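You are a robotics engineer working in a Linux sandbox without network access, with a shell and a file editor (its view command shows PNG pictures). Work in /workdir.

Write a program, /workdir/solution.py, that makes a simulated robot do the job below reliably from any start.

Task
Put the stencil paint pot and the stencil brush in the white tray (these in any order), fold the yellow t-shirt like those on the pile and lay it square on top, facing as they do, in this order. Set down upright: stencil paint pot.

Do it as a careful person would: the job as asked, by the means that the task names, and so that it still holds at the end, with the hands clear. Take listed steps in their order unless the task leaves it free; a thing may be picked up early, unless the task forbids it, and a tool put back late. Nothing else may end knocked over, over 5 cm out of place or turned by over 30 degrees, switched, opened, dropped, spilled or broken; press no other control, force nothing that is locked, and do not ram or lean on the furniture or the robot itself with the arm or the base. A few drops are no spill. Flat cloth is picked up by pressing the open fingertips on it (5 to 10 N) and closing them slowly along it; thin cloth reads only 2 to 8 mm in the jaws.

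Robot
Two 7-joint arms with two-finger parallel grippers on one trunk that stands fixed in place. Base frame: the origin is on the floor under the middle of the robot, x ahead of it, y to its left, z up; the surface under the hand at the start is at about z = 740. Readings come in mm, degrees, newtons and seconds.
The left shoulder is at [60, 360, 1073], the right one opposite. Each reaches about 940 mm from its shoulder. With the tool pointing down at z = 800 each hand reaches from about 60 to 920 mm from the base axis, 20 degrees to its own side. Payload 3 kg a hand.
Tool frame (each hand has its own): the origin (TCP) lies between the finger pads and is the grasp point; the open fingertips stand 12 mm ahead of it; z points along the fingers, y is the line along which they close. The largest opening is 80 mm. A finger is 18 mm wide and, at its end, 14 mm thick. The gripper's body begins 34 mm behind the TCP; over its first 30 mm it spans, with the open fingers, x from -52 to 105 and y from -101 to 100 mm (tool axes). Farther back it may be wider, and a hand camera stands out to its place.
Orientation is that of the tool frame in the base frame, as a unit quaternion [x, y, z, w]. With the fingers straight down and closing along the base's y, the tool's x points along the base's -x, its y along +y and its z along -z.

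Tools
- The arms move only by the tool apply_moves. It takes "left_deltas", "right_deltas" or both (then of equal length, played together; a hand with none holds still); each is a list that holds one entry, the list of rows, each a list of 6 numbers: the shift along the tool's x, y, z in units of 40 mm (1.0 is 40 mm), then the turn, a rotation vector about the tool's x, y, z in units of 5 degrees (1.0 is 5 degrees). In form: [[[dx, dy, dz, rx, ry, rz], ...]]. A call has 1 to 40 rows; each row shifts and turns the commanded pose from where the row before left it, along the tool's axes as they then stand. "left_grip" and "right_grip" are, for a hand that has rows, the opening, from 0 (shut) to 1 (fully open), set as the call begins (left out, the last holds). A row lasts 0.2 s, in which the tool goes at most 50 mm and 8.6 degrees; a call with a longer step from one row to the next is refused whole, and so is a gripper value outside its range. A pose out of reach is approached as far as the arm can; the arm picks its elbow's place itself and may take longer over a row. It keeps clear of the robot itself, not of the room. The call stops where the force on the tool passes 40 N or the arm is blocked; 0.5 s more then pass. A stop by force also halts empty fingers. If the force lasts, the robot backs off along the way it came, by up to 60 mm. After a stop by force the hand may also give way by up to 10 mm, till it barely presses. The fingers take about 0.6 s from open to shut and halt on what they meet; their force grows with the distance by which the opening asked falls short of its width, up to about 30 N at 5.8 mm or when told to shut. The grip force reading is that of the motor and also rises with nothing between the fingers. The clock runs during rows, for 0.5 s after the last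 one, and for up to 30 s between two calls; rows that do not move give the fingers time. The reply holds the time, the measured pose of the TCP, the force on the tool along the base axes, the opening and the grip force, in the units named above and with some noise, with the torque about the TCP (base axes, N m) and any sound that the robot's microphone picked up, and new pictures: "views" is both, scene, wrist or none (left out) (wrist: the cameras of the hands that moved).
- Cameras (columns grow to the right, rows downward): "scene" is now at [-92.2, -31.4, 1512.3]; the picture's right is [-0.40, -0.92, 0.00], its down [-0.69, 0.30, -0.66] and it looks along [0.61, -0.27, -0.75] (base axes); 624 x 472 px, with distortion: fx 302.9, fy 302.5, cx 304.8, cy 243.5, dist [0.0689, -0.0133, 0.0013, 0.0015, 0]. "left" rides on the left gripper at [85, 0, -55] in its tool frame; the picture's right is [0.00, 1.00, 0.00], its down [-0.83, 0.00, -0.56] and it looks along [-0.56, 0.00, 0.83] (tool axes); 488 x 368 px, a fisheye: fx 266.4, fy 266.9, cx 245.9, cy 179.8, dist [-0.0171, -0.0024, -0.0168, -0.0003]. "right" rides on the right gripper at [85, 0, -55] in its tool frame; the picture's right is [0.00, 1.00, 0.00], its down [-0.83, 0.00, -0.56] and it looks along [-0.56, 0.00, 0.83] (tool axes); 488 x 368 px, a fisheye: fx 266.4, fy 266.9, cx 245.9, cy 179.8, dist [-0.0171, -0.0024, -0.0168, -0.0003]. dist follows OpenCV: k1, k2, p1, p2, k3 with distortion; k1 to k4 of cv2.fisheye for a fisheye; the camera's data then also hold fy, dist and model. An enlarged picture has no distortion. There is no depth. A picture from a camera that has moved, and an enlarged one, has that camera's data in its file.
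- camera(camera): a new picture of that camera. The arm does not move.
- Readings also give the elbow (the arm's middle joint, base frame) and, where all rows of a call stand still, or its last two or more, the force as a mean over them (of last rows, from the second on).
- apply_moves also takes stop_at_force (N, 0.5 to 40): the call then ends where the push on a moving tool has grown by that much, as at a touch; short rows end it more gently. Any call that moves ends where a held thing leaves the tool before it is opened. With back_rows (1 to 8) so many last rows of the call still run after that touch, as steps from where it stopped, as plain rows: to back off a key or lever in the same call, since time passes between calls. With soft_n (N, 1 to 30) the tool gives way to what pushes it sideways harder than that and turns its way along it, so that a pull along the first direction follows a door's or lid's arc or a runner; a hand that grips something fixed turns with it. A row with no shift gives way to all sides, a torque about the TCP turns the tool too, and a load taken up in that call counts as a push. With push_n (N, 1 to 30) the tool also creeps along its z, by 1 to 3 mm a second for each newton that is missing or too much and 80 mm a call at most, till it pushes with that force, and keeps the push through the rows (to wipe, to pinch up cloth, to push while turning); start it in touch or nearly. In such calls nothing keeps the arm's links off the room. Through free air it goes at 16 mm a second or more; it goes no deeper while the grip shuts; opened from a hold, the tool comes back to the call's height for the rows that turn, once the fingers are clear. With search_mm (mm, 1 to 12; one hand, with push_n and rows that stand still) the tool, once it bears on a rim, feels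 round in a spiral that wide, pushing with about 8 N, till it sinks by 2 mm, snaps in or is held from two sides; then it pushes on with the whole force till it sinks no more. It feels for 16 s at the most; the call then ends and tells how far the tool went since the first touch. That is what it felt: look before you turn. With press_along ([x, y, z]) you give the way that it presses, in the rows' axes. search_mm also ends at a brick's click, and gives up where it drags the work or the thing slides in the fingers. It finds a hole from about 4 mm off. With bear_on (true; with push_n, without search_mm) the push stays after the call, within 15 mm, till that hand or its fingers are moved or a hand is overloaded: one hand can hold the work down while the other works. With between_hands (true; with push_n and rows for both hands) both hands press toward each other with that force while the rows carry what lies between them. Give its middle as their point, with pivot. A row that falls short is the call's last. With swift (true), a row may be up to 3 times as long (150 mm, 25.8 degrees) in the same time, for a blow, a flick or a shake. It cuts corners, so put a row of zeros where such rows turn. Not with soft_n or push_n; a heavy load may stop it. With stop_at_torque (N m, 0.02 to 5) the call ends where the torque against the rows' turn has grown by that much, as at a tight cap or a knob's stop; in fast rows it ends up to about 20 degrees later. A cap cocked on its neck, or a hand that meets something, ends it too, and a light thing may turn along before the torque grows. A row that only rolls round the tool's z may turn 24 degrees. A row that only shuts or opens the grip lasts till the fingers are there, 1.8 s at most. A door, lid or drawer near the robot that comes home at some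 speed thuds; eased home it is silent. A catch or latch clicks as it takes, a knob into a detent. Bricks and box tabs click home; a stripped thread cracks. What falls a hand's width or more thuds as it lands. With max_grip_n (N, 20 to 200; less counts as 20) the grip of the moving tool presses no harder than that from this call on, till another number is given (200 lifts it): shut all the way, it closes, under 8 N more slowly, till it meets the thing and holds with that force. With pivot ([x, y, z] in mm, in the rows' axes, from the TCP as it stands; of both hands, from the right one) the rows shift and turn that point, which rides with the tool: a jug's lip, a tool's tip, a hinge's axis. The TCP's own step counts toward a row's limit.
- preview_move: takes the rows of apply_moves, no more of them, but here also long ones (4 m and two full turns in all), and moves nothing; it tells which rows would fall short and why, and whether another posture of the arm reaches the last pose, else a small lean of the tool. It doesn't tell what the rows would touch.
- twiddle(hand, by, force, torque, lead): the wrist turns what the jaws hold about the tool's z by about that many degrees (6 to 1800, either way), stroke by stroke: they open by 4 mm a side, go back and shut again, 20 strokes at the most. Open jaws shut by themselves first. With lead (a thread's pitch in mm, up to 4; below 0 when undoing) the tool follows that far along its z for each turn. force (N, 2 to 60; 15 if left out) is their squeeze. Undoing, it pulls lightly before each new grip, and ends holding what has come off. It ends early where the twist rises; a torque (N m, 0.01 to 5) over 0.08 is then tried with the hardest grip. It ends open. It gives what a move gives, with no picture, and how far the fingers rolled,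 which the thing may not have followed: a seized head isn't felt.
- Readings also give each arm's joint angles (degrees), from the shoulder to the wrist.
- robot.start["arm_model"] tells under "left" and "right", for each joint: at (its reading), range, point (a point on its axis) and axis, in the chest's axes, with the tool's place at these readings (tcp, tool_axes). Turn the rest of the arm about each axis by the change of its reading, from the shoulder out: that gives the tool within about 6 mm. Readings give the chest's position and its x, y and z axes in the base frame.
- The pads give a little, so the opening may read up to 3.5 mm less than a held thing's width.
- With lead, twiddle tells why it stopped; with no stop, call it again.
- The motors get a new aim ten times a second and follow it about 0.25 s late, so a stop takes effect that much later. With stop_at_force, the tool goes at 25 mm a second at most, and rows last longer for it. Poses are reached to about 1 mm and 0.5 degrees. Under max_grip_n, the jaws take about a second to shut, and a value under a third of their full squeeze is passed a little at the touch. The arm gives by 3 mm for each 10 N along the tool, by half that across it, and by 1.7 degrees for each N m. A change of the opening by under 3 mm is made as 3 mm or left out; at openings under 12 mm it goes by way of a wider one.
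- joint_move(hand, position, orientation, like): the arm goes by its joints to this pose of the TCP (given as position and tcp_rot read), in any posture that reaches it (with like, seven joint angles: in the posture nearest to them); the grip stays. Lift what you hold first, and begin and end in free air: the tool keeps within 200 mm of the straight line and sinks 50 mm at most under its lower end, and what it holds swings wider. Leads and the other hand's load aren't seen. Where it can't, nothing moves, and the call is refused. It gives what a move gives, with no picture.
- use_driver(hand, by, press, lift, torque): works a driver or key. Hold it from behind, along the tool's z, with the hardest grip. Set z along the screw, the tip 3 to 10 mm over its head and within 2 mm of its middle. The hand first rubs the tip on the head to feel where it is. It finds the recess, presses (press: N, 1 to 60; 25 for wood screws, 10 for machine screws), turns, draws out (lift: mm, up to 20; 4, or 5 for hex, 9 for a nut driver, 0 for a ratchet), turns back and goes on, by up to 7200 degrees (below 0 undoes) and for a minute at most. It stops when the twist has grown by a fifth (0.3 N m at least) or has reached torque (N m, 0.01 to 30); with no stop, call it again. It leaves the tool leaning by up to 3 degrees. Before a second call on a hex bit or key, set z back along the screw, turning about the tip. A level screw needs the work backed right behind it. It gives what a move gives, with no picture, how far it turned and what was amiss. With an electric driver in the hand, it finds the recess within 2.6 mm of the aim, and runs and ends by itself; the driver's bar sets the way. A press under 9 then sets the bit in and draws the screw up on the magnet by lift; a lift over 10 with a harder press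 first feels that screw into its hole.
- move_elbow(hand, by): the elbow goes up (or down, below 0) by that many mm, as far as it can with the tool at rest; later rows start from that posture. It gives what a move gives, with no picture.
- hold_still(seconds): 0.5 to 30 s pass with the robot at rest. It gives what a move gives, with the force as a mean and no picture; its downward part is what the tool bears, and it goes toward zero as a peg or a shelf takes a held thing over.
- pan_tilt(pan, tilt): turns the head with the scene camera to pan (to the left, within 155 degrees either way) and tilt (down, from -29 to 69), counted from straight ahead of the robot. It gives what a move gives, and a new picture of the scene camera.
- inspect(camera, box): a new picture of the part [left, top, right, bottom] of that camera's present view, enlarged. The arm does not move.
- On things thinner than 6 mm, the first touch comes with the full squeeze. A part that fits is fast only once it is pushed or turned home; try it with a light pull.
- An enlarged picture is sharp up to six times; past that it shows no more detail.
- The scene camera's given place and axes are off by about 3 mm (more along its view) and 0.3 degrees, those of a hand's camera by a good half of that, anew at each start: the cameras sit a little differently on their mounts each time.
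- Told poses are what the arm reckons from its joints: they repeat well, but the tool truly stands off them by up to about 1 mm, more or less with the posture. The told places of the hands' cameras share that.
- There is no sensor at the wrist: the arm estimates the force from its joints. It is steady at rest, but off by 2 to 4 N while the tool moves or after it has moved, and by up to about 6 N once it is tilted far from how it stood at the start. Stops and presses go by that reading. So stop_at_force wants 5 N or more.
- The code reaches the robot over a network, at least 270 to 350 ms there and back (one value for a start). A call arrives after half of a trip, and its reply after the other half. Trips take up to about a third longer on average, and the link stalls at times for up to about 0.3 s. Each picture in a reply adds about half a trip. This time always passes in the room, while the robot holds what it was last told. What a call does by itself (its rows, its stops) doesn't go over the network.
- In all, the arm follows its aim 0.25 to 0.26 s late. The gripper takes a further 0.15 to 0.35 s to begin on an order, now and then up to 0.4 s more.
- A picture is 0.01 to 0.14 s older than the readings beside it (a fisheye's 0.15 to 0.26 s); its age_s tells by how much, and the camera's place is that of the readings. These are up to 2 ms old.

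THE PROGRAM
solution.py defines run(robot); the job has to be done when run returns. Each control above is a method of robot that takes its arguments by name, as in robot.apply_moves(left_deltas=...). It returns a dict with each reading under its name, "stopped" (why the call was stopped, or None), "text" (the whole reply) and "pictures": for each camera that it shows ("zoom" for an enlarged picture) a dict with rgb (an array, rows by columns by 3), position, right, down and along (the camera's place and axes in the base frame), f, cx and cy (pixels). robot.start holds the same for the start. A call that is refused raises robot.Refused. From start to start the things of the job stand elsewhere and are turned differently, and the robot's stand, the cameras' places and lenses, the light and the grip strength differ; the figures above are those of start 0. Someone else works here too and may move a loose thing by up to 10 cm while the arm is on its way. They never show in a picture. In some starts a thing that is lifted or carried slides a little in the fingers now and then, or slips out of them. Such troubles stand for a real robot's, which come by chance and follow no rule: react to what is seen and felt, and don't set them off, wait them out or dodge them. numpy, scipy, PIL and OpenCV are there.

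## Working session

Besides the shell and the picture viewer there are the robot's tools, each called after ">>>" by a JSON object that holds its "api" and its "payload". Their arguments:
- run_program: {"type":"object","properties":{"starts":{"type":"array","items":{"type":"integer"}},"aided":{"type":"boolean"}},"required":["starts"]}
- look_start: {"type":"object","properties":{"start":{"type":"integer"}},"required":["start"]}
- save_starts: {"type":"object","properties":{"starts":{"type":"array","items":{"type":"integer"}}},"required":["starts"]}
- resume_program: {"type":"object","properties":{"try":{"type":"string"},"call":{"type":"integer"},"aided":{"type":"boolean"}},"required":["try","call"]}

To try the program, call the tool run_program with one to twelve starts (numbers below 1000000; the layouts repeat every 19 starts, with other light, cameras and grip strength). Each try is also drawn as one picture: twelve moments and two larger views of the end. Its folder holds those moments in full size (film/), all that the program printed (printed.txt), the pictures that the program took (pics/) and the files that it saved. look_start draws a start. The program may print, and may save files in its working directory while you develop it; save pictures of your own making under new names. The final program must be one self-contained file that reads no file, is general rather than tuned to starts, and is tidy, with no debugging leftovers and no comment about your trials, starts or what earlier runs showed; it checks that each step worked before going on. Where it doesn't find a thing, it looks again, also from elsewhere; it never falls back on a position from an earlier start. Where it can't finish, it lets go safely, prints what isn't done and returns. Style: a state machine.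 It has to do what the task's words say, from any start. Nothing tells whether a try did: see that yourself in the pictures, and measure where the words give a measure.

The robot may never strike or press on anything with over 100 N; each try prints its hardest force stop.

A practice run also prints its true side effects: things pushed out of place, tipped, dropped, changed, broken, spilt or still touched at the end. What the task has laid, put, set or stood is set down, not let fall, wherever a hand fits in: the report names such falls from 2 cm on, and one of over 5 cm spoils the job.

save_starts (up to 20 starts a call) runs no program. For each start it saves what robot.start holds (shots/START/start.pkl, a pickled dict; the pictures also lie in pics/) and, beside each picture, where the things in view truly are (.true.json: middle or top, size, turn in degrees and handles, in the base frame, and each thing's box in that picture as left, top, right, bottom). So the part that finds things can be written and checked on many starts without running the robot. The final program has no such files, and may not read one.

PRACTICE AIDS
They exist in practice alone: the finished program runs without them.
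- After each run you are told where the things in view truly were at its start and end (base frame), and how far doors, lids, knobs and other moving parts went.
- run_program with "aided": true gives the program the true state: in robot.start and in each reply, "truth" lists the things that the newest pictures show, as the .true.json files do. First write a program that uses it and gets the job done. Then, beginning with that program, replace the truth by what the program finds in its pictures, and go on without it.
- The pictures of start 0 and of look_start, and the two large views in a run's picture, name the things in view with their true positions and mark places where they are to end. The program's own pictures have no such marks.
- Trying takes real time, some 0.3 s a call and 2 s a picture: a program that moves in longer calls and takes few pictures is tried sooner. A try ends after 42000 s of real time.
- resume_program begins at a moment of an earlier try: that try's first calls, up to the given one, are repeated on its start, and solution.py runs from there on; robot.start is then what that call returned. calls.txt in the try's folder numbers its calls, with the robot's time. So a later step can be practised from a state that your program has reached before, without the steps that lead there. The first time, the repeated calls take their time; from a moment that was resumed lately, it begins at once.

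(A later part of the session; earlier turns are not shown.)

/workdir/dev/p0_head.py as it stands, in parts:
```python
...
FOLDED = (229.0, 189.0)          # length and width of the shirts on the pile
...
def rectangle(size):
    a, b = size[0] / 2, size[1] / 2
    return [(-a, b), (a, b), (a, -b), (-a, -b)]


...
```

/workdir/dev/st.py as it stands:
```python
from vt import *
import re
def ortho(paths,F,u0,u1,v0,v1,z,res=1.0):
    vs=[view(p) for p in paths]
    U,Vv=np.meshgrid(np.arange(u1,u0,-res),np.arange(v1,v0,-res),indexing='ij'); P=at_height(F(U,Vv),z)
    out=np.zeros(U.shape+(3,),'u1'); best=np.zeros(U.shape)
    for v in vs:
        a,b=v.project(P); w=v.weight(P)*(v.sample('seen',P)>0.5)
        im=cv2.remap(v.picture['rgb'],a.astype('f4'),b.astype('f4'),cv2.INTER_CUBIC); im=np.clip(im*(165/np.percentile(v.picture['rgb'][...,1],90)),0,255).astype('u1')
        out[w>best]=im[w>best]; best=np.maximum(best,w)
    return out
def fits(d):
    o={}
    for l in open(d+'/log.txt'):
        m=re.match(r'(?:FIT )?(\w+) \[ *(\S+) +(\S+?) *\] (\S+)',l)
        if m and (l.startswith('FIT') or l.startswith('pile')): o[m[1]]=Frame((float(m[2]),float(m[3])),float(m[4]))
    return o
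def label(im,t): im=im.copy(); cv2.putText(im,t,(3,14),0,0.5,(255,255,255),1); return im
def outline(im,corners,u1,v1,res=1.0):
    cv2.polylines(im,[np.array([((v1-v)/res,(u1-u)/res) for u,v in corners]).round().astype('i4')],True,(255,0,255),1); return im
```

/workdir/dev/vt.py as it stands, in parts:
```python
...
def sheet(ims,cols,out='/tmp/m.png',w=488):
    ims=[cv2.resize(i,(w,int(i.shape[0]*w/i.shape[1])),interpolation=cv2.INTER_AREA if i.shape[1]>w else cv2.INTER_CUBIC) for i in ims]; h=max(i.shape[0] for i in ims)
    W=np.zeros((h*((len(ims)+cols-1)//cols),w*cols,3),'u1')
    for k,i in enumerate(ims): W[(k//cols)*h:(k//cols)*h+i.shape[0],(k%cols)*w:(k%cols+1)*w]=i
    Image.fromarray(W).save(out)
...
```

```bash
cd /workdir; for k in 133 136 139 141; do echo == $k; grep -B4 -A2 "RAISED Setback" runs/021_start$k/log.txt | grep -v "^TRUTH" | cut -c1-215 | sed 's/apply //; s/ w[0-9]* / /; s/^ *//'; done; grep -h "^TRUTH" runs/021_start133/log.txt | tail -1
```

```text
== 133
54 t 147.2 | l 639 -195 774 -153 6 -1 F-1.0 gap 16.0 q [ 22  83  54 -64  66] el [ 181 1065] | r 509 -262 774 27 -4 9 F0.1 gap 15.6 q [-13  25  22   1  19] el [-377 1328] 
55 t 149.1 | l 640 -199 797 -153 6 -1 F-1.5 gap 16.0 q [ 17  91  79 -88  77] el [ 188 1049] | r 513 -266 816 27 -5 9 F-1.1 gap 15.6 q [-16  18  25   5  25] el [-374 1350] 
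NOTE left hand out of reach, approached as far as the arm can: row 1 (row 1: the arm would meet the other arm; short by 18.0 mm and 0.0 degrees)
56 t 153.7 | l 555 150 974 -107 2 -14 F-1.0 gap 16.0 q [-62  73  95 -69  71] el [ 588 1172] STOP stopped in row 12 (left hand): the arm was blocked (forearm on somethi
RAISED Setback('the arm was stopped in row 12 (left hand): the arm was blocked (forearm on something outside); the commanded pose is now the measured one')
57 t 155.2 | l 555 150 974 -107 2 -14 F-1.0 gap 16.0 q [-62  73  95 -69  71] el [ 588 1172] | r 513 -264 816 27 -5 9 F-0.2 gap 15.6 q [-16  18  25   5  25] el [-374 1350] 
== 136
NOTE left hand out of reach, approached as far as the arm can: row 1 (row 1: the arm would meet the other arm; short by 5.0 mm and 1.0 degrees)
60 t 161.4 | l 633 -155 783 -145 -2 5 F-3.2 gap 15.5 q [ 14  95  86 -92  89] el [ 202 1040] | r 523 -250 797 35 -6 8 F-1.7 gap 16.5 q [-6 22 17  7 25] el [-356 1337] 
NOTE left hand out of reach, approached as far as the arm can: row 1 (row 1: the arm would meet the other arm; short by 21.0 mm and 3.0 degrees)
61 t 165.9 | l 537 244 1010 -94 -0 -17 F-2.1 gap 15.5 q [-77  80 103 -65  80] el [ 643 1144] STOP stopped in row 13 (left hand): the arm was blocked (forearm on somethi
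RAISED Setback('the arm was stopped in row 13 (left hand): the arm was blocked (forearm on something outside); the commanded pose is now the measured one')
62 t 167.3 | l 537 244 1010 -94 -0 -17 F-2.1 gap 15.5 q [-77  80 103 -65  80] el [ 643 1144] | r 524 -250 797 34 -6 8 F-1.8 gap 16.5 q [-6 22 16  7 25] el [-356 1337] 
== 139
58 t 158.4 | l 637 -176 774 -145 2 1 F0.3 gap 16.1 q [ 20  84  59 -66  72] el [ 187 1063] | r 518 -258 774 35 -5 8 F-1.4 gap 16.2 q [-10  26  19   2  21] el [-369 1325] 
59 t 160.1 | l 639 -181 808 -145 2 1 F1.1 gap 16.1 q [ 17  89  77 -82  81] el [ 193 1060] | r 522 -263 816 35 -6 9 F-1.3 gap 16.2 q [-13  19  22   5  28] el [-369 1347] 
NOTE left hand out of reach, approached as far as the arm can: row 1 (row 1: the arm would meet the other arm; short by 8.0 mm and 0.0 degrees)
60 t 165.0 | l 535 247 1016 -95 1 -17 F1.2 gap 16.1 q [-80  76 103 -61  76] el [ 643 1165] STOP stopped in row 13 (left hand): the arm was blocked; the commanded pose
RAISED Setback('the arm was stopped in row 13 (left hand): the arm was blocked; the commanded pose is now the measured one')
61 t 166.5 | l 535 247 1016 -95 0 -17 F1.4 gap 16.1 q [-80  76 103 -62  76] el [ 643 1165] | r 522 -261 817 35 -6 9 F-1.7 gap 16.2 q [-13  19  22   5  28] el [-369 1347] 
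--
STATE line_up
STATE turn_over
71 t 197.1 | r 786 -37 770 20 5 -4 F3.1 gap 44.7 q [26 71 -2 -5 57] el [-220 1097] STOP stopped in row 8 (right hand): the force on the tool passed its limit 
RAISED Setback('the arm was stopped in row 8 (right hand): the force on the tool passed its limit at 40 N (the readings are from after the stop); the commanded pose is now the measured one')
72 t 198.6 | l 535 247 1016 -95 0 -17 F1.3 gap 16.1 q [-80  76 103 -61  76] el [ 643 1166] | r 787 -38 771 20 5 -4 F0.1 gap 44.7 q [26 71 -2 -5 57] el [-220 1097] 
== 141
NOTE left hand out of reach, approached as far as the arm can: row 1 (row 1: the arm would meet the other arm; short by 12.0 mm and 3.0 degrees)
61 t 162.7 | l 628 -160 794 -149 -0 4 F-0.9 gap 16.0 q [ 13  92  82 -88  86] el [ 210 1051] | r 517 -254 797 31 -6 9 F-0.7 gap 16.0 q [-6 21 17  8 24] el [-357 1340] 
NOTE left hand out of reach, approached as far as the arm can: row 1 (row 1: the arm would meet the other arm; short by 15.0 mm and 3.0 degrees)
62 t 167.2 | l 536 240 1012 -95 0 -17 F-0.2 gap 16.0 q [-78  78 103 -63  77] el [ 641 1157] STOP stopped in row 13 (left hand): the arm was blocked (forearm on somethi
RAISED Setback('the arm was stopped in row 13 (left hand): the arm was blocked (forearm on something outside); the commanded pose is now the measured one')
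63 t 168.6 | l 536 240 1012 -95 0 -17 F-0.2 gap 16.0 q [-78  78 103 -63  77] el [ 641 1157] | r 517 -253 798 31 -6 9 F0.4 gap 16.0 q [-6 21 17  8 24] el [-357 1340] 
--
STATE line_up
STATE turn_over
73 t 198.3 | r 767 -49 778 9 1 -5 F0.5 gap 44.8 q [29 66 -7  1 59] el [-214 1124] STOP stopped in row 9 (right hand): the force on the tool passed its limit 
RAISED Setback('the arm was stopped in row 9 (right hand): the force on the tool passed its limit at 77 N (the readings are from after the stop); the commanded pose is now the measured one')
74 t 200.5 | l 536 240 1012 -95 0 -17 F-0.2 gap 16.0 q [-78  78 103 -63  77] el [ 641 1158] | r 767 -49 777 9 1 -6 F1.0 gap 44.8 q [29 67 -7  1 59] el [-214 1123] 
TRUTH {'name': 'yellow t-shirt', 'centre': [559.0, -791.0, 793.0], 'corners': [[445.0, -850.0, 807.0], [637.0, -898.0, 783.0], [681.0, -732.0, 778.0], [504.0, -677.0, 814.0]], 'top_z': 822.0, 'own_corners': [[670.0, -786.0, 788.0], [648.0, -858.0, 791.0], [581.0, -763.0, 789.0], [572.0, -866.0, 806.0]], 'lies_open': 0.28, 'neck': [670.0, -825.0, 785.0]}
```

```bash
cd /workdir/dev && rm -f /tmp/m.png; cat > t24.py <<'EOF'
# final state sheet: ortho of last right picture in the pile frame
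from st import *
import sys
run=sys.argv[1]; ims=[]
for d in sorted(glob.glob(f'/workdir/runs/{run}_*')):
    if len(sys.argv)>2 and d.split('start')[-1] not in sys.argv[2:]: continue
    F=fits(d).get('pile')
    if F is None: continue
    P=sorted(glob.glob(d+'/pics/*_right.png'))
    im=ortho([P[-1]],F,-165,165,-150,150,800,res=1.0)
    ims.append(label(outline(im,rectangle(FOLDED),165,150),d.split('start')[-1]))
sheet(ims,4 if len(ims)>6 else 3,w=330)
EOF
python3 t24.py 021
```

```text
(no output)
```

View /tmp/m.png

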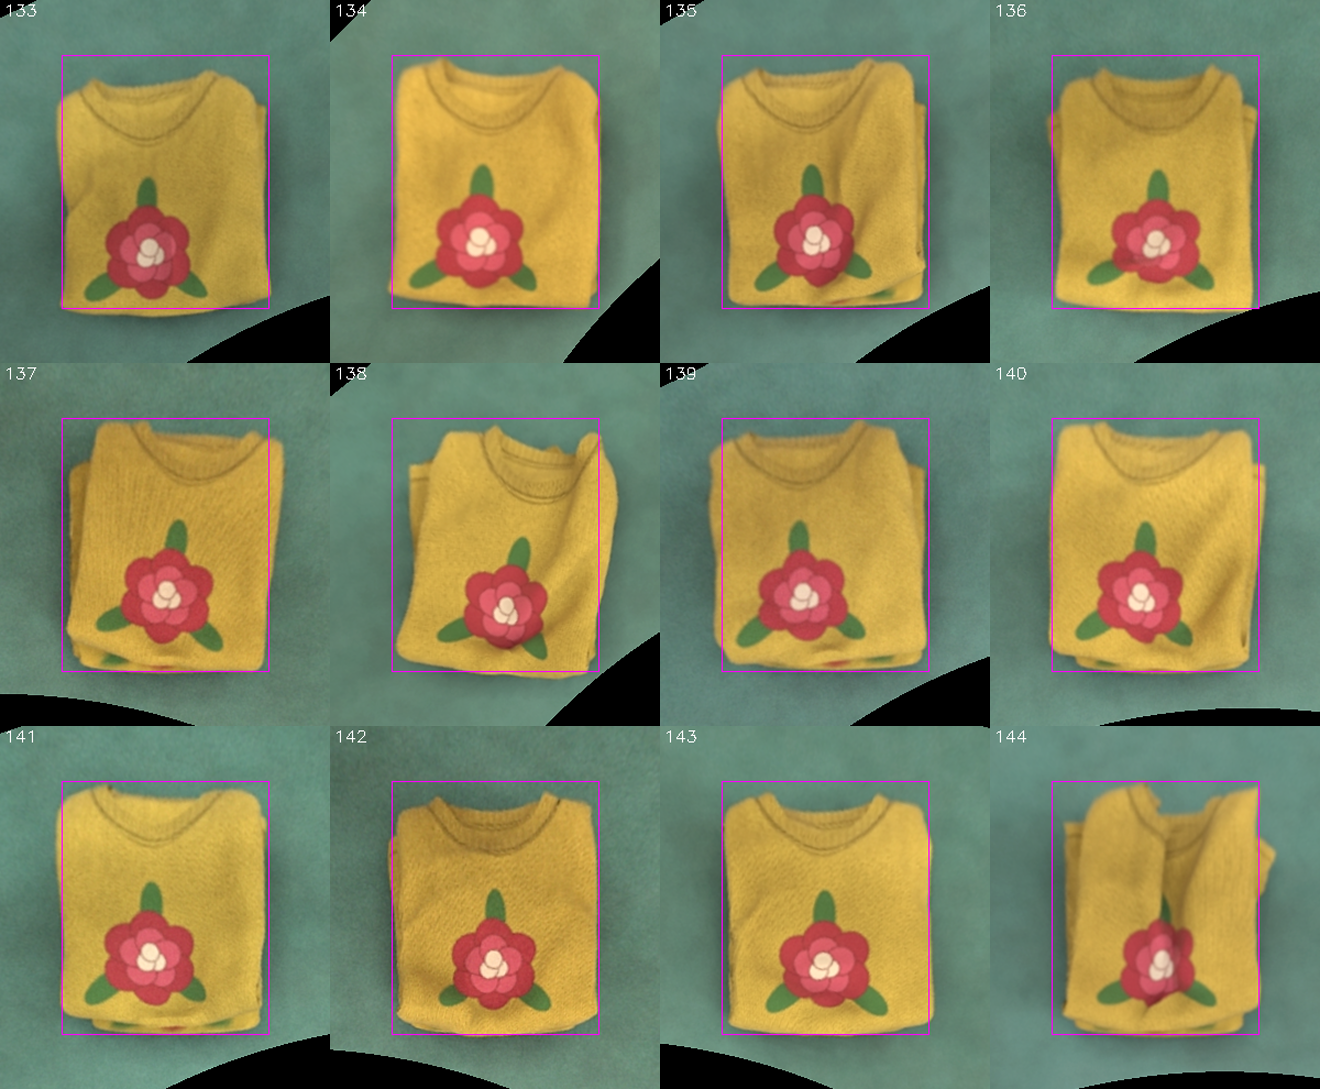

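```bash
cd /workdir; wc -l dev/p*.py
```

```text
  129 dev/p0_head.py
  140 dev/p1_arms.py
  152 dev/p2_see.py
  203 dev/p3_find.py
  168 dev/p4_fold.py
  527 dev/p5_job.py
   28 dev/plan0.py
 1347 total
```

```bash
cd /workdir; cat dev/p0_head.py dev/p1_arms.py
```

```text
"""Put the paint pot and the brush in the tray, fold the t-shirt and lay it on the pile.

The shirt is lifted along one fold line and laid down on its face, which folds that side in.
The other side and then the hem are folded over it. The right hand takes the folded shirt by its
lower edge, turns it over and draws it onto the pile from the far side, so that the collar ends there.
Lengths are in mm, angles in degrees, forces in N; places are in the base frame.
"""
import copy

import cv2
import numpy as np
from scipy import ndimage, optimize
from scipy.spatial.transform import Rotation

TABLE = 740.0
OPEN = 80.0
HANDS = ('left', 'right')

# The flat shirt: u runs from the hem to the collar, v to the left. One half, from the hem round.
SHIRT_HALF = [(0, 166), (260, 167), (250, 205), (340, 259), (400, 160), (435, 72), (448, 54), (433, 0)]
SHIRT_LENGTH = 448.0
FOLDED = (229.0, 189.0)          # length and width of the shirts on the pile
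PILE_TOP = TABLE + 42
TRAY = (150.0, 130.0)
TRAY_RIM = TABLE + 40
TRAY_FLOOR = TABLE + 4


class Trouble(Exception):
    """The job cannot go on."""


class Setback(Exception):
    """A step went wrong; the hands let go, and it is begun again with a fresh look."""


# ---------------------------------------------------------------- geometry

def vec(*values):
    return np.array(values, float)


def heading(angle):
    return vec(np.cos(np.radians(angle)), np.sin(np.radians(angle)))


def bearing(v):
    return float(np.degrees(np.arctan2(v[1], v[0])))


def unit(v):
    return v / max(length(v), 1e-9)


def wrap(angle, period=360):
    return (angle + period / 2) % period - period / 2


def length(v):
    return np.linalg.norm(v, axis=-1)


def at_height(xy, z):
    xy = np.asarray(xy, float)
    return np.concatenate([xy, np.full(xy.shape[:-1] + (1,), z)], -1)


class Frame:
    """Axes on the table: u along the angle, v to the left of it."""

    def __init__(self, origin, angle):
        self.origin, self.angle = np.array(origin, float), float(angle)
        self.u, self.v = heading(angle), heading(angle + 90)

    def __call__(self, u, v):
        return self.origin + np.multiply.outer(u, self.u) + np.multiply.outer(v, self.v)

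    def place(self, uv):
        return self(*np.moveaxis(np.asarray(uv, float), -1, 0))

    def local(self, xy):
        return (np.asarray(xy, float) - self.origin) @ np.array([self.u, self.v]).T

    def moved(self, u, v, turn=0.0):
        return Frame(self(u, v), self.angle + turn)

    def toward(self, other, share):
        return Frame(self.origin + share * (other.origin - self.origin),
                     self.angle + share * wrap(other.angle - self.angle))

    def near(self, other, distance, turn, period=360):
        return length(other.origin - self.origin) < distance and abs(wrap(other.angle - self.angle, period)) < turn


def mirrored(half):
    return [(u, -v) for u, v in reversed(half)]


def rectangle(size):
    a, b = size[0] / 2, size[1] / 2
    return [(-a, b), (a, b), (a, -b), (-a, -b)]


def rounded(size, cut=7):
    a, b = size[0] / 2, size[1] / 2
    half = [(-a, b - cut), (cut - a, b), (a - cut, b), (a, b - cut)]
    return half + mirrored(half)


def along_outline(corners, counts=None, spacing=10.0):
    """Points on a clockwise outline, their outward normals, and how many lie on each side."""
    starts = np.asarray(corners, float)
    sides = np.roll(starts, -1, 0) - starts
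    if counts is None:
        counts = np.maximum(1, length(sides) // spacing).astype(int)
    side = np.repeat(np.arange(len(starts)), counts)
    share = np.concatenate([(np.arange(n) + 0.5) / n for n in counts])
    normals = sides[:, ::-1] * (-1, 1) / np.maximum(length(sides), 1e-6)[:, None]
    return starts[side] + share[:, None] * sides[side], normals[side], counts


def box_distance(frame, size, xy):
    """How far points lie outside a rectangle (below 0: inside it)."""
    beyond = np.abs(frame.local(xy)) - np.asarray(size) / 2
    return length(np.maximum(beyond, 0)) + np.minimum(beyond.max(-1), 0)


SHIRT = SHIRT_HALF + mirrored(SHIRT_HALF[:-1])


# ---------------------------------------------------------------- arms

FINGERS_DOWN = np.diag([-1.0, 1.0, -1.0])
UPPER_ARM, FOREARM, HAND_LENGTH, WRIST_OFFSET = 326.6, 392.7, 207.0, 88.0
LONGEST_STRETCH, LEAST_WRIST_BEND = 704.0, 5.0


def pose(xy, z, yaw=0.0, lean=(0.0, 0.0)):
    """A hand's pose: the TCP, the yaw, and how far the fingers point away from straight down.

    The fingers close across the yaw's direction, and the hand's camera looks along it.
    """
    return vec(xy[0], xy[1], z, yaw, lean[0], lean[1])


def raised(p, dz):
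    return p + vec(0, 0, dz, 0, 0, 0)


def lean_matrix(lean):
    return Rotation.from_rotvec(np.radians([lean[1], -lean[0], 0])).as_matrix()


def tool_axes(p):
    return lean_matrix(p[4:]) @ Rotation.from_euler('z', p[3], degrees=True).as_matrix() @ FINGERS_DOWN


def row_between(a, b):
    axes = tool_axes(a)
    turn = Rotation.from_matrix(axes.T @ tool_axes(b)).as_rotvec()
    return np.r_[axes.T @ (b[:3] - a[:3]) / 40, np.degrees(turn) / 5]


class Arms:
    """Moves the hands through poses and keeps the newest readings."""

    def __init__(self, robot):
        self.robot = robot
        self.state = dict(robot.start)
        chest = np.array(self.state['chest position'])
        self.shoulder = {h: chest + self.state['arm_model'][h]['point'][0] for h in HANDS}
        self.pressed_in = {h: np.zeros(3) for h in HANDS}

    def call(self, name, **arguments):
        reply = getattr(self.robot, name)(**arguments)
        self.state.update(reply)
        return reply

    def gap(self, hand):
        return self.state[hand + '_finger_gap']

    def radius(self, hand, xy):
        return length(np.asarray(xy) - self.shoulder[hand][:2])

    def outward(self, hand, xy):
        return unit(xy - self.shoulder[hand][:2])

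    def pose(self, hand):
        position = np.array(self.state[hand + '_position'], float)
        axes = Rotation.from_quat(self.state[hand + '_tcp_rot']).as_matrix()
        fingers = axes[:, 2]
        sideways = max(length(fingers[:2]), 1e-9)
        lean = fingers[:2] / sideways * np.degrees(np.arctan2(sideways, -fingers[2]))
        yaw = bearing((lean_matrix(lean).T @ axes @ FINGERS_DOWN)[:, 0])
        middle = self.easiest_yaw(hand, position[:2])
        return np.r_[position, middle + wrap(yaw - middle), lean]

    def easiest_yaw(self, hand, xy):
        """The yaw in the middle of the last joint's range."""
        return bearing(self.outward(hand, xy)) + (45 if hand == 'right' else -45)

    def within_reach(self, hand, p):
        """The pose, leant just enough that the arm is not stretched nor its wrist straight."""
        outward = self.outward(hand, p[:2])
        extra = np.arange(-40, 60, 0.25)
        lean = np.radians(p[4:] @ outward + extra)
        r = self.radius(hand, p[:2]) - HAND_LENGTH * np.sin(lean) - WRIST_OFFSET * np.cos(lean)
        z = p[2] - self.shoulder[hand][2] + HAND_LENGTH * np.cos(lean) - WRIST_OFFSET * np.sin(lean)
        stretch = np.hypot(r, z)
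        cosine = (FOREARM ** 2 + stretch ** 2 - UPPER_ARM ** 2) / (2 * FOREARM * stretch)
        bend = np.degrees(np.arctan2(z, r) - np.arccos(np.clip(cosine, -1, 1)) - lean) + 78
        fault = np.maximum(stretch - LONGEST_STRETCH, 0) + np.maximum(LEAST_WRIST_BEND - bend, 0)
        return p + np.r_[0, 0, 0, 0, outward * extra[np.argmin(10 * fault + np.abs(extra))]]

    def steps(self, start, end, step):
        """Poses, one for each row, that take the hands straight from one waypoint to the next."""
        count = max(1, *(int(np.ceil(length(end[h][:3] - start[h][:3]) / step)) for h in end))
        while True:
            steps = [{h: self.within_reach(h, start[h] + share * (end[h] - start[h])) for h in end}
                     for share in np.arange(1, count + 1) / count]
            turn = max(5 * length(row_between(a[h], b[h])[3:]) for a, b in zip([start] + steps, steps) for h in end)
            if turn <= 8.0 or count > 200:
                return steps
            count = max(count + 1, int(count * min(turn / 8.0, 1.5)))

    def move(self, *waypoints, step=45.0, grip=None, views='none', **options):
        """Go through waypoints, each a dict of poses by hand. The grip is the opening in mm."""
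        hands = list(waypoints[0])
        path = [{h: self.pose(h) + np.r_[self.pressed_in[h], 0, 0, 0] for h in hands}]
        for waypoint in waypoints:
            path += self.steps(path[-1], {h: self.within_reach(h, waypoint[h]) for h in hands}, step)
        if views != 'none':     # pictures are older than the readings, so the hands come to rest first
            path += path[-1:] * 2
        while True:
            rows = {h: [row_between(a[h], b[h]).tolist() for a, b in zip(path, path[1:41])] for h in hands}
            path = path[40:]
            reply = self.play(rows, grip, views='none' if len(path) > 1 else views, **options)
            if reply['stopped'] or len(path) <= 1:
                return reply

    def stay(self, hands, rows=1, grip=None, **options):
        return self.play({h: [[0.0] * 6] * rows for h in hands}, grip, **options)

    def play(self, rows, grip, **options):
        for h in rows:
            options[h + '_deltas'] = [rows[h]]
            if grip is not None:
                options[h + '_grip'] = grip / OPEN
        reply = self.call('apply_moves', **options)
        for h in rows:      # the arm gives 0.3 mm for each newton that it pushes with
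            self.pressed_in[h] = tool_axes(self.pose(h))[:, 2] * 0.3 * options.get('push_n', 0)
        if reply['stopped'] and 'left the tool' not in reply['stopped'] and 'stop_at_force' not in options:
            raise Setback('the arm was ' + reply['stopped'])
        return reply

    def untwist(self, hand):
        """In free air, bring an elbow that has wandered to the side back over the hand's way out."""
        joints = self.state[hand + '_joint angles']
        if abs(joints[2]) < 25:
            return
        p = self.pose(hand)
        side = 1 if hand == 'right' else -1
        way = bearing(self.outward(hand, p[:2]))
        like = [side * way, joints[1], 0.0, joints[3], 0.0, joints[5], side * float(way - p[3])]
        try:
            self.call('joint_move', hand=hand, position=p[:3].tolist(),
                      orientation=list(self.state[hand + '_tcp_rot']), like=like)
        except self.robot.Refused:
            pass
```

```bash
cd /workdir; cat dev/p5_job.py | head -420
```

```text
# ---------------------------------------------------------------- the job

# Head pan and the places of the left and the right hand, from which to look over the table.
LOOKOUTS = [(-12, (540, 210), (570, -480)), (5, (440, 330), (470, -640)), (-30, (620, 0), (640, -330))]
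LEFT_PARKED = pose((520, 330), 1050, -85, (0, -20))
PINCH_PUSH, SLIDE_PUSH = 7.0, 6.0
MOST_SETBACKS, MOST_VISITS = 10, 8


class Job:
    """The state machine: each state is a method that does one step, checks it and returns the next state."""

    def __init__(self, robot):
        self.arms = Arms(robot)
        self.waiting = [POT, BRUSH]
        self.to_do = ['fold the t-shirt', 'lay the t-shirt square on the pile']
        self.begin_again = self.look_around      # the state to take up after a setback
        self.holding = set()
        self.surveyed = None
        self.found = {}

    def run(self):
        state, visits, setbacks = self.look_around, {}, 0
        while state:
            visits[state] = visits.get(state, 0) + 1
            try:
                if setbacks > MOST_SETBACKS or visits[state] > MOST_VISITS:
                    raise Trouble('too many attempts to ' + state.__name__.replace('_', ' '))
                state = state()
            except (Setback, self.arms.robot.Refused) as setback:
                print('Setback:', setback)
                self.let_go()
                state, setbacks = self.begin_again, setbacks + 1
            except Trouble as trouble:
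                print('Stopping:', trouble)
                self.let_go()
                break
        left = [f'put the {item.name} in the tray' for item in self.waiting] + self.to_do
        print('Not done: ' + '; '.join(left) if left else 'Done.')

    def let_go(self):
        """Lower whatever the hands hold until it rests, open them and lift them clear."""
        arms = self.arms
        try:
            arms.stay(HANDS, 3)     # fingers that have lost their hold take a moment to shut
            holding = [h for h in self.holding if arms.gap(h) > 1]
            if holding:
                arms.move({h: raised(arms.pose(h), CLOTH_Z + 10 - arms.pose(h)[2]) for h in holding}, stop_at_force=7)
            for h in self.holding:
                arms.stay([h], grip=min(arms.gap(h) + 22, OPEN))
            self.holding = set()
            arms.move({h: raised(arms.pose(h), max(0, TABLE + 200 - arms.pose(h)[2])) for h in HANDS})
        except (Setback, arms.robot.Refused) as setback:
            print('Could not lift the hands clear:', setback)

    # -------- looking

    @staticmethod
    def views(reply, *cameras):
        return [View(reply['pictures'][camera], on_hand=camera != 'scene') for camera in cameras]

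    def survey(self, pan, left, right):
        """The views of the left hand, the head and the right hand from a lookout."""
        arms = self.arms
        if not self.surveyed or self.surveyed[0] != (pan, arms.state['t']):
            if abs(arms.state['head pan, tilt'][0] - pan) > 2:
                arms.call('pan_tilt', pan=pan, tilt=48)
            reply = arms.move(dict(left=pose(left, 1100), right=pose(right, 1100)), grip=45, views='both')
            self.surveyed = (pan, arms.state['t']), self.views(reply, 'left', 'scene', 'right')
        return self.surveyed[1]

    def search(self, name, find):
        """What a function finds in the views from the first lookout that shows it."""
        found = first_found(find(self.survey(*lookout)) for lookout in LOOKOUTS)
        if found is None:
            raise Trouble(name + ' was not found')
        return found

    def look_down(self, hand, xy, z, yaw=None, **options):
        """The view of a hand that stands over a place, a little short of it."""
        yaw = self.arms.easiest_yaw(hand, xy) if yaw is None else yaw
        above = pose(xy - 0.2 * (z - TABLE - 100) * heading(yaw), z, yaw)
        view, = self.views(self.arms.move({hand: above}, views='wrist', **options), hand)
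        self.arms.untwist(hand)
        return view

    def without_print(self, view):
        return view.without(self.shirt.moved(*PRINT_ON_SHIRT).place(rectangle((130, 130))), TABLE + 6)

    def search_item(self, item):
        self.found[item] = self.search('the ' + item.name, lambda views: first_found(
            find_item(self.without_print(view), item, self.tray, LEFT_HALF) for view in views[:2]))

    def look_at_pile(self, rough, shirt_outline):
        """The pile's frame as seen from above it, or None."""
        if rough is None:
            return None
        view = self.look_down('right', rough.origin, 1050, grip=OPEN)
        return measure_pile([view.without(shirt_outline, TABLE + 35)], rough)

    def search_pile(self, shirt_outline):
        return self.search('the pile', lambda views: self.look_at_pile(
            spot_pile([view.without(shirt_outline, TABLE + 35) for view in views]), shirt_outline))

    def look_around(self):
        self.shirt = self.search('the t-shirt', find_shirt)
        self.table_edge = self.search("the table's edge", lambda views: find_table_edge(views[1]))
        self.tray = self.search('the tray', lambda views: first_found(find_tray(view, LEFT_HALF) for view in views[:2]))
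        for item in self.waiting:
            self.search_item(item)
        return self.pick_up

    # -------- the pot and the brush

    def others(self, item):
        return np.concatenate([found.obstacles() for other, found in self.found.items() if other is not item])

    def look_for_item(self):
        item = self.waiting[0]
        self.search_item(item)
        return self.pick_up

    def plan_grip(self, found):
        others = self.others(found.item)
        _, last_yaw = plan_spot(self.arms, found, self.tray, others)
        return plan_grip(self.arms, found, np.r_[tray_walls(self.tray), others], last_yaw)

    def home_in(self, item):
        """Bring the left hand close over an item, following it until two looks agree; the grip and its room."""
        arms, found, z = self.arms, self.found[item], TABLE + 160
        grip, opening, _ = self.plan_grip(found)
        for _ in range(8):
            rise = raised(arms.pose('left'), max(0, z - arms.pose('left')[2]))
            reply = arms.move(dict(left=rise), dict(left=pose(grip, z, grip[3])), grip=opening, views='wrist')
            view = self.without_print(*self.views(reply, 'left'))
            if found.floor == TRAY_FLOOR and z == TABLE + 160:
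                self.follow_tray(find_tray(view, around(self.tray.origin, 200)))
            seen = find_item(view, item, self.tray, around(found.frame.origin, 160))
            if seen is None:
                raise Setback(f'the {item.name} is no longer where it was seen')
            self.found[item] = seen
            grip, opening, room = self.plan_grip(seen)
            turn = 999 if seen.upright else 12
            if seen.upright != found.upright or not seen.frame.near(found.frame, 20, turn):
                z = TABLE + 160
            elif z < TABLE + 160 and seen.frame.near(found.frame, 5, turn):
                arms.move(dict(left=pose(grip, z, grip[3])), grip=opening)
                return grip, room
            else:
                z = max(seen.top + 35, self.others(item)[:, 3].max() + 14)
            found = seen
        raise Setback(f'the {item.name} does not stay in place')

    def pick_up(self):
        arms, item = self.arms, self.waiting[0]
        self.begin_again = self.look_for_item
        grip, room = self.home_in(item)
        found = self.found[item]
        if room < -1 and found.floor == TRAY_FLOOR:
            return self.check_tray if found.upright else self.roll_clear
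        if room < -1 and self.waiting == [POT, BRUSH]:
            self.waiting.reverse()
            return self.pick_up
        if arms.move(dict(left=grip), stop_at_force=8)['stopped']:
            raise Setback(f'the fingers met something on their way down to the {item.name}')
        self.holding = {'left'}
        arms.stay(['left'], grip=0)
        if not -10 < arms.gap('left') - 2 * item.radius < 2:
            raise Setback(f'the fingers did not close on the {item.name}')
        self.gripped, found.hold = arms.pose('left'), grip[2]
        return self.stand_up if item.must_stand and not found.upright else self.put_in_tray

    def roll_clear(self):
        """Roll an item that lies against the tray's wall toward the middle, under the shut fingertips."""
        arms, found = self.arms, self.found[self.waiting[0]]
        way = found.frame.v * np.sign(found.frame.local(self.tray.origin)[1])
        on_top = pose(found.frame.origin + way * (4 if found.top < TRAY_RIM else -9), found.top + 12, arms.pose('left')[3])
        arms.move(dict(left=raised(on_top, 22)), grip=0)
        arms.move(dict(left=raised(on_top, -8)), step=2.5, stop_at_force=5)
        arms.move(dict(left=arms.pose('left') + np.r_[36 * way, 0, 0, 0, 0]), step=4, push_n=5)
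        return self.pick_up

    def carry(self, *poses, **options):
        """Move the left hand with its item, which has to stay in the fingers."""
        reply = self.arms.move(*[dict(left=p) for p in poses], **options)
        if self.arms.gap('left') < self.waiting[0].radius or 'left the tool' in (reply['stopped'] or ''):
            raise Setback(f'the {self.waiting[0].name} slipped from the fingers')
        return reply

    def set_down(self, resting):
        """Lower the item until it touches, slowly near the pose where it should, and let go of it."""
        arms = self.arms
        if not self.carry(raised(resting, 8), stop_at_force=6)['stopped']:
            self.carry(raised(resting, -12), step=1.5, stop_at_force=6)
        if arms.pose('left')[2] > resting[2] + 22:
            raise Setback(f'the {self.waiting[0].name} met something on its way down')
        arms.stay(['left'], grip=arms.gap('left') + 14)
        self.holding = set()

    def stand_up(self):
        """Tip a lying pot most of the way up on a free piece of table; let go, it settles on its foot."""
        arms, item = self.arms, self.waiting[0]
        places = self.gripped[:2] + np.stack(np.meshgrid(*[np.arange(-200, 201, 20)] * 2), -1).reshape(-1, 2)
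        yaw = bearing(arms.outward('left', self.gripped[:2])) - 90
        room = room_for(Frame((0, 0), yaw).moved(90, 0), (260, 210), TABLE, places,
                        np.r_[tray_walls(self.tray), self.others(item)])
        merit = np.minimum(room, 20) + np.minimum(reach_margin(arms, 'left', places) - 60, 0) \
            - 0.1 * length(places - self.gripped[:2]) - 0.5 * np.maximum(places[:, 1] - 300, 0)
        place, lean = places[merit.argmax()], -62 * heading(yaw)
        self.carry(raised(self.gripped, 55), pose(place, self.gripped[2] + 55, yaw), pose(place, TABLE + 65, yaw, lean))
        self.set_down(pose(place, TABLE + 33, yaw, lean))
        p = arms.pose('left')
        arms.move(dict(left=p - np.r_[50 * tool_axes(p)[:, 2], 0, 0, 0]), dict(left=pose(place, TABLE + 180, yaw)), step=25)
        self.found[item] = Found(item, True, Frame(place, 0), TABLE)
        return self.pick_up

    def follow_tray(self, seen):
        """Take over a new measure of the tray; what stands in it has gone along."""
        if seen is None:
            return
        old, self.tray = self.tray, Frame(seen.origin, self.tray.angle + wrap(seen.angle - self.tray.angle, 180))
        if not self.tray.near(old, 12, 8):
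            for found in self.found.values():
                if found.floor == TRAY_FLOOR:
                    found.frame = self.tray.moved(*old.local(found.frame.origin), found.frame.angle - old.angle)

    def put_in_tray(self):
        arms, item = self.arms, self.waiting[0]
        held = self.found[item]
        z = self.gripped[2] - held.floor + TABLE + CARRY_HEIGHT
        lean = Frame((0, 0), self.gripped[3]).local(self.gripped[4:])       # kept, so that the item stays level
        for _ in range(3):
            spot, yaw = plan_spot(arms, held, self.tray, self.others(item))
            start = arms.pose('left')
            by = plan_way(arms, start[:2], spot, item.radius, self.others(item))
            over = pose(spot, z, yaw, Frame((0, 0), yaw).place(lean))
            reply = self.carry(raised(start, z - start[2]), np.r_[by, z, (start[3:] + over[3:]) / 2], over,
                               step=35, views='wrist')
            seen = find_tray(*self.views(reply, 'left'), around(self.tray.origin, 240))
            if seen is None or seen.near(self.tray, 14, 8, period=90):
                break
            self.follow_tray(seen)
        self.set_down(raised(over, TRAY_FLOOR - TABLE - CARRY_HEIGHT))
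        self.found[item] = Found(item, held.upright, Frame(spot, yaw), TRAY_FLOOR)
        return self.check_tray

    def check_tray(self):
        arms, item = self.arms, self.waiting[0]
        p = arms.pose('left')
        arms.move(dict(left=raised(p, TABLE + 150 - p[2])))
        view = self.without_print(self.look_down('left', self.tray.origin, TABLE + 200, grip=OPEN))
        self.follow_tray(find_tray(view, around(self.tray.origin, 200)))
        seen = find_item(view, item, self.tray, around(self.tray.origin, 130))
        if seen is None or not seen.as_wanted(self.tray):
            raise Setback(f'the {item.name} is not in the tray as it should be')
        self.found[item] = seen
        self.waiting.pop(0)
        return self.pick_up if self.waiting else self.prepare_fold

    # -------- handling cloth

    def pinch(self, hands, opening):
        """Press the open fingertips on the cloth and close them along it, again where they come up empty."""
        arms = self.arms
        self.holding = set(hands)
        for attempt in range(3):
            if attempt:
                arms.move({h: raised(arms.pose(h), 6) for h in hands}, grip=opening + 8 * attempt)
            arms.stay(hands, 4 if attempt else 3, push_n=PINCH_PUSH)
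            arms.stay(hands, 4, grip=0, push_n=PINCH_PUSH)
            hands = [h for h in hands if arms.gap(h) < 1]
            if not hands:
                return
        raise Setback('the fingers caught no cloth')

    def draw(self, *waypoints, **options):
        """Move the hands with the cloth, which has to stay in the fingers."""
        while True:
            reply = self.arms.move(*waypoints, **options)
            if min(self.arms.gap(h) for h in self.holding) < 1:
                raise Setback('the cloth slipped from the fingers')
            if not reply['stopped']:
                return reply
            passed = np.argmin([sum(length(self.arms.pose(h)[:3] - p[:3]) for h, p in w.items()) for w in waypoints])
            waypoints = waypoints[min(passed + 1, len(waypoints) - 1):]

    def release(self, opening):
        self.arms.stay(sorted(self.holding), grip=opening)
        self.holding = set()

    def slide(self, poses, opening):
        """Press the open right hand on the cloth and slide it through poses."""
        arms = self.arms
        arms.move(dict(right=raised(poses[0], 100)), dict(right=poses[0]), grip=opening)
        arms.stay(['right'], 4, push_n=SLIDE_PUSH)
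        sink = arms.pose('right')[2] - 0.3 * SLIDE_PUSH - poses[0][2]
        arms.move(*[dict(right=raised(p, sink)) for p in poses[1:]], step=18, push_n=SLIDE_PUSH)
        arms.move(dict(right=raised(arms.pose('right'), 80)))

    def look_along(self, frame, *way_there):
        """The views of both hands from the two ends of the shirt."""
        over = dict(left=pose(frame(50, 0), 1020, frame.angle), right=pose(frame(390, 0), 1020, frame.angle + 180))
        views = self.views(self.arms.move(*way_there, over, views='wrist'), *HANDS)
        return [view.without(self.pile.place(rectangle(FOLDED)), PILE_TOP) for view in views]

    # -------- folding

    def prepare_fold(self):
        self.begin_again = self.prepare_fold
        self.shirt = self.search('the t-shirt, lying flat,', find_shirt)
        self.pile = self.search_pile(self.shirt.place(SHIRT))
        self.arms.move(dict(right=pose(self.shirt(200, 0), 1000)))
        return self.draw_nearer

    def draw_nearer(self):
        """Slide the flat shirt toward the robot where a hand would not reach its hold."""
        plan = plan_slide(self.arms, self.shirt, self.pile, self.tray, self.table_edge)
        if plan:
            press, way = plan
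            self.slide([pose(xy, CLOTH_Z, self.shirt.angle) for xy in (press, press + way)], opening=60)
            self.shirt = self.search('the t-shirt, lying flat,', find_shirt)
        return self.fold_first_side

    def fold_first_side(self):
        """Lift the shirt by its left fold line and lay it down on its face, with that side under the hands."""
        arms, span = self.arms, SHOULDER_HOLD - HEM_HOLD
        obstacles = np.concatenate([found.obstacles() for found in self.found.values()])
        laid = plan_lay(arms, self.pile, self.tray, obstacles, self.table_edge)

        def hold(line, z, lean=0):
            return dict(left=pose(line(-span / 2, 0), z, line.angle, lean * line.v),
                        right=pose(line(span / 2, 0), z, line.angle + 180, lean * line.v))

        start, end = self.shirt.moved(HEM_HOLD + span / 2, LIFT_LINE), laid.moved(HEM_HOLD + span / 2, LAID_LINE)
        views = self.views(arms.move(hold(start, 860), grip=45, views='wrist'), *HANDS)
        plane = Map(views, self.shirt, (-60, 500), (-60, 260), TABLE + 2)
        if not lies_as(plane, SHIRT):
            raise Setback('the t-shirt is no longer where it was seen')
        arms.move(hold(start, CLOTH_Z))
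        self.pinch(HANDS, 45)
        self.draw(hold(start, 770), hold(start.moved(0, 0, -4), 830), step=32)
        swing = [hold(start.moved(0, 0, -18).toward(end.moved(0, 325), share), 1135) for share in np.linspace(0, 1, 4)]
        self.draw(hold(start.moved(0, 0, -8), 900), *swing, step=32)
        lay = ((320, 1085, 0), (230, 1000, 0), (140, 905, 0), (50, 810, 4), (0, 765, 12))
        self.draw(*[hold(end.moved(0, v), z, lean) for v, z, lean in lay], step=25)
        self.release(25)
        self.shirt, self.begin_again = laid, self.check_first_side
        arms.move(hold(end.moved(0, -15), 800, 12), hold(end, 880))
        return self.check_first_side

    def check_first_side(self):
        for shift in (50, 0, 100):
            self.seen = self.look_along(self.shirt.moved(0, shift))
            fit = Fit(self.seen, 'cloth', TABLE + 4, self.shirt, one_side_folded, (90, 90))
            if fit.agreement > 0.55:
                self.shirt = fit.frame
                self.fold_line = dict(zip(HANDS, np.clip(FOLDED[1] - fit.sizes, 85, 105)))
                self.strip = fit.frame.moved(0, FOLDED[1] / 2 - fit.sizes.mean())
                self.begin_again = self.check_second_side
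                return self.fold_second_side
        raise Trouble('the first side of the t-shirt did not fold in')

    def side_edges(self):
        """How far the cloth reaches out on the second side, at the hold of each hand that has some to fold."""
        plane = Map(self.seen, self.shirt, (0, 440), (100, 300), TABLE + 4, cell=2.0)
        cloth = plane['cloth']
        edges = {h: 100 + plane.cell * cloth[np.abs(plane.u[:, 0] - SIDE_HOLDS[h][0]) < 7].sum(1).min() for h in HANDS}
        return {h: edge for h, edge in edges.items() if edge > self.fold_line[h] + 40}

    def fold_second_side(self):
        """Take the other side by its hem and its sleeve and swing it over onto the back."""
        shirt, edges, opening, bite = self.shirt, self.side_edges(), 42, 28
        if not edges:
            return self.check_second_side

        def swing(angle, dz=0, dv=0):
            poses = {}
            for h, edge in edges.items():
                radius = edge - bite - self.fold_line[h] + opening / 4 - 4
                v = edge - bite + opening / 2 + radius * (np.cos(np.radians(angle)) - 1)
                z = CLOTH_Z + 0.85 * radius * np.sin(np.radians(angle)) + (10 if h == 'left' else 16) * min(1, angle / 90)
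                poses[h] = pose(shirt(SIDE_HOLDS[h][0], v + dv), z + dz, shirt.angle + (0 if h == 'left' else 180),
                                12 * shirt.v * max(0, angle / 90 - 1))
            return poses

        self.arms.move(swing(0, 70), swing(0), grip=opening)
        self.pinch(list(edges), opening)
        self.draw(*[swing(angle) for angle in (20, 45, 70, 95, 120, 145, 165, 180)], step=28)
        self.release(25)
        self.arms.move(swing(180, -4, -25), step=13)      # wipes the pinched crease out
        self.arms.move(swing(180, 35, -30), swing(180, 120, -15))
        return self.check_second_side

    def check_second_side(self):
        for shift in (5, 50, -40):
            self.seen = self.look_along(self.strip.moved(0, shift))
            if self.side_edges():
                return self.fold_second_side
            fit = Fit(self.seen, 'cloth', TABLE + 7, self.strip, both_sides_folded, (185, 185, 445))
            if fit.agreement > 0.6:
                self.strip, self.strip_sizes = fit.frame, fit.sizes
                return self.fold_hem
        raise Trouble('the sides of the t-shirt did not fold to a straight strip')

    def fold_hem(self):
        """Lift the hem, see how far that draws the shirt along, and lay it on the collar's end."""
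        arms, strip = self.arms, self.strip
        for h in HANDS:
            arms.untwist(h)

        def hold(u, z, spread=HEM_SPREAD + 2, lean=0):
            return dict(left=pose(strip(u, spread), z, strip.angle - 90, -lean * strip.u),
                        right=pose(strip(u, -spread), z, strip.angle + 90, -lean * strip.u))

        arms.move(dict(left=pose(strip(0, 110), 900, strip.angle - 90), right=pose(strip(200, -80), 900, strip.angle + 90)),
                  hold(6, 840, 78), hold(6, CLOTH_Z + 5, HEM_SPREAD), grip=36)
        self.pinch(HANDS, 36)
        self.draw(hold(10, 775), hold(10, 815), step=28)
```

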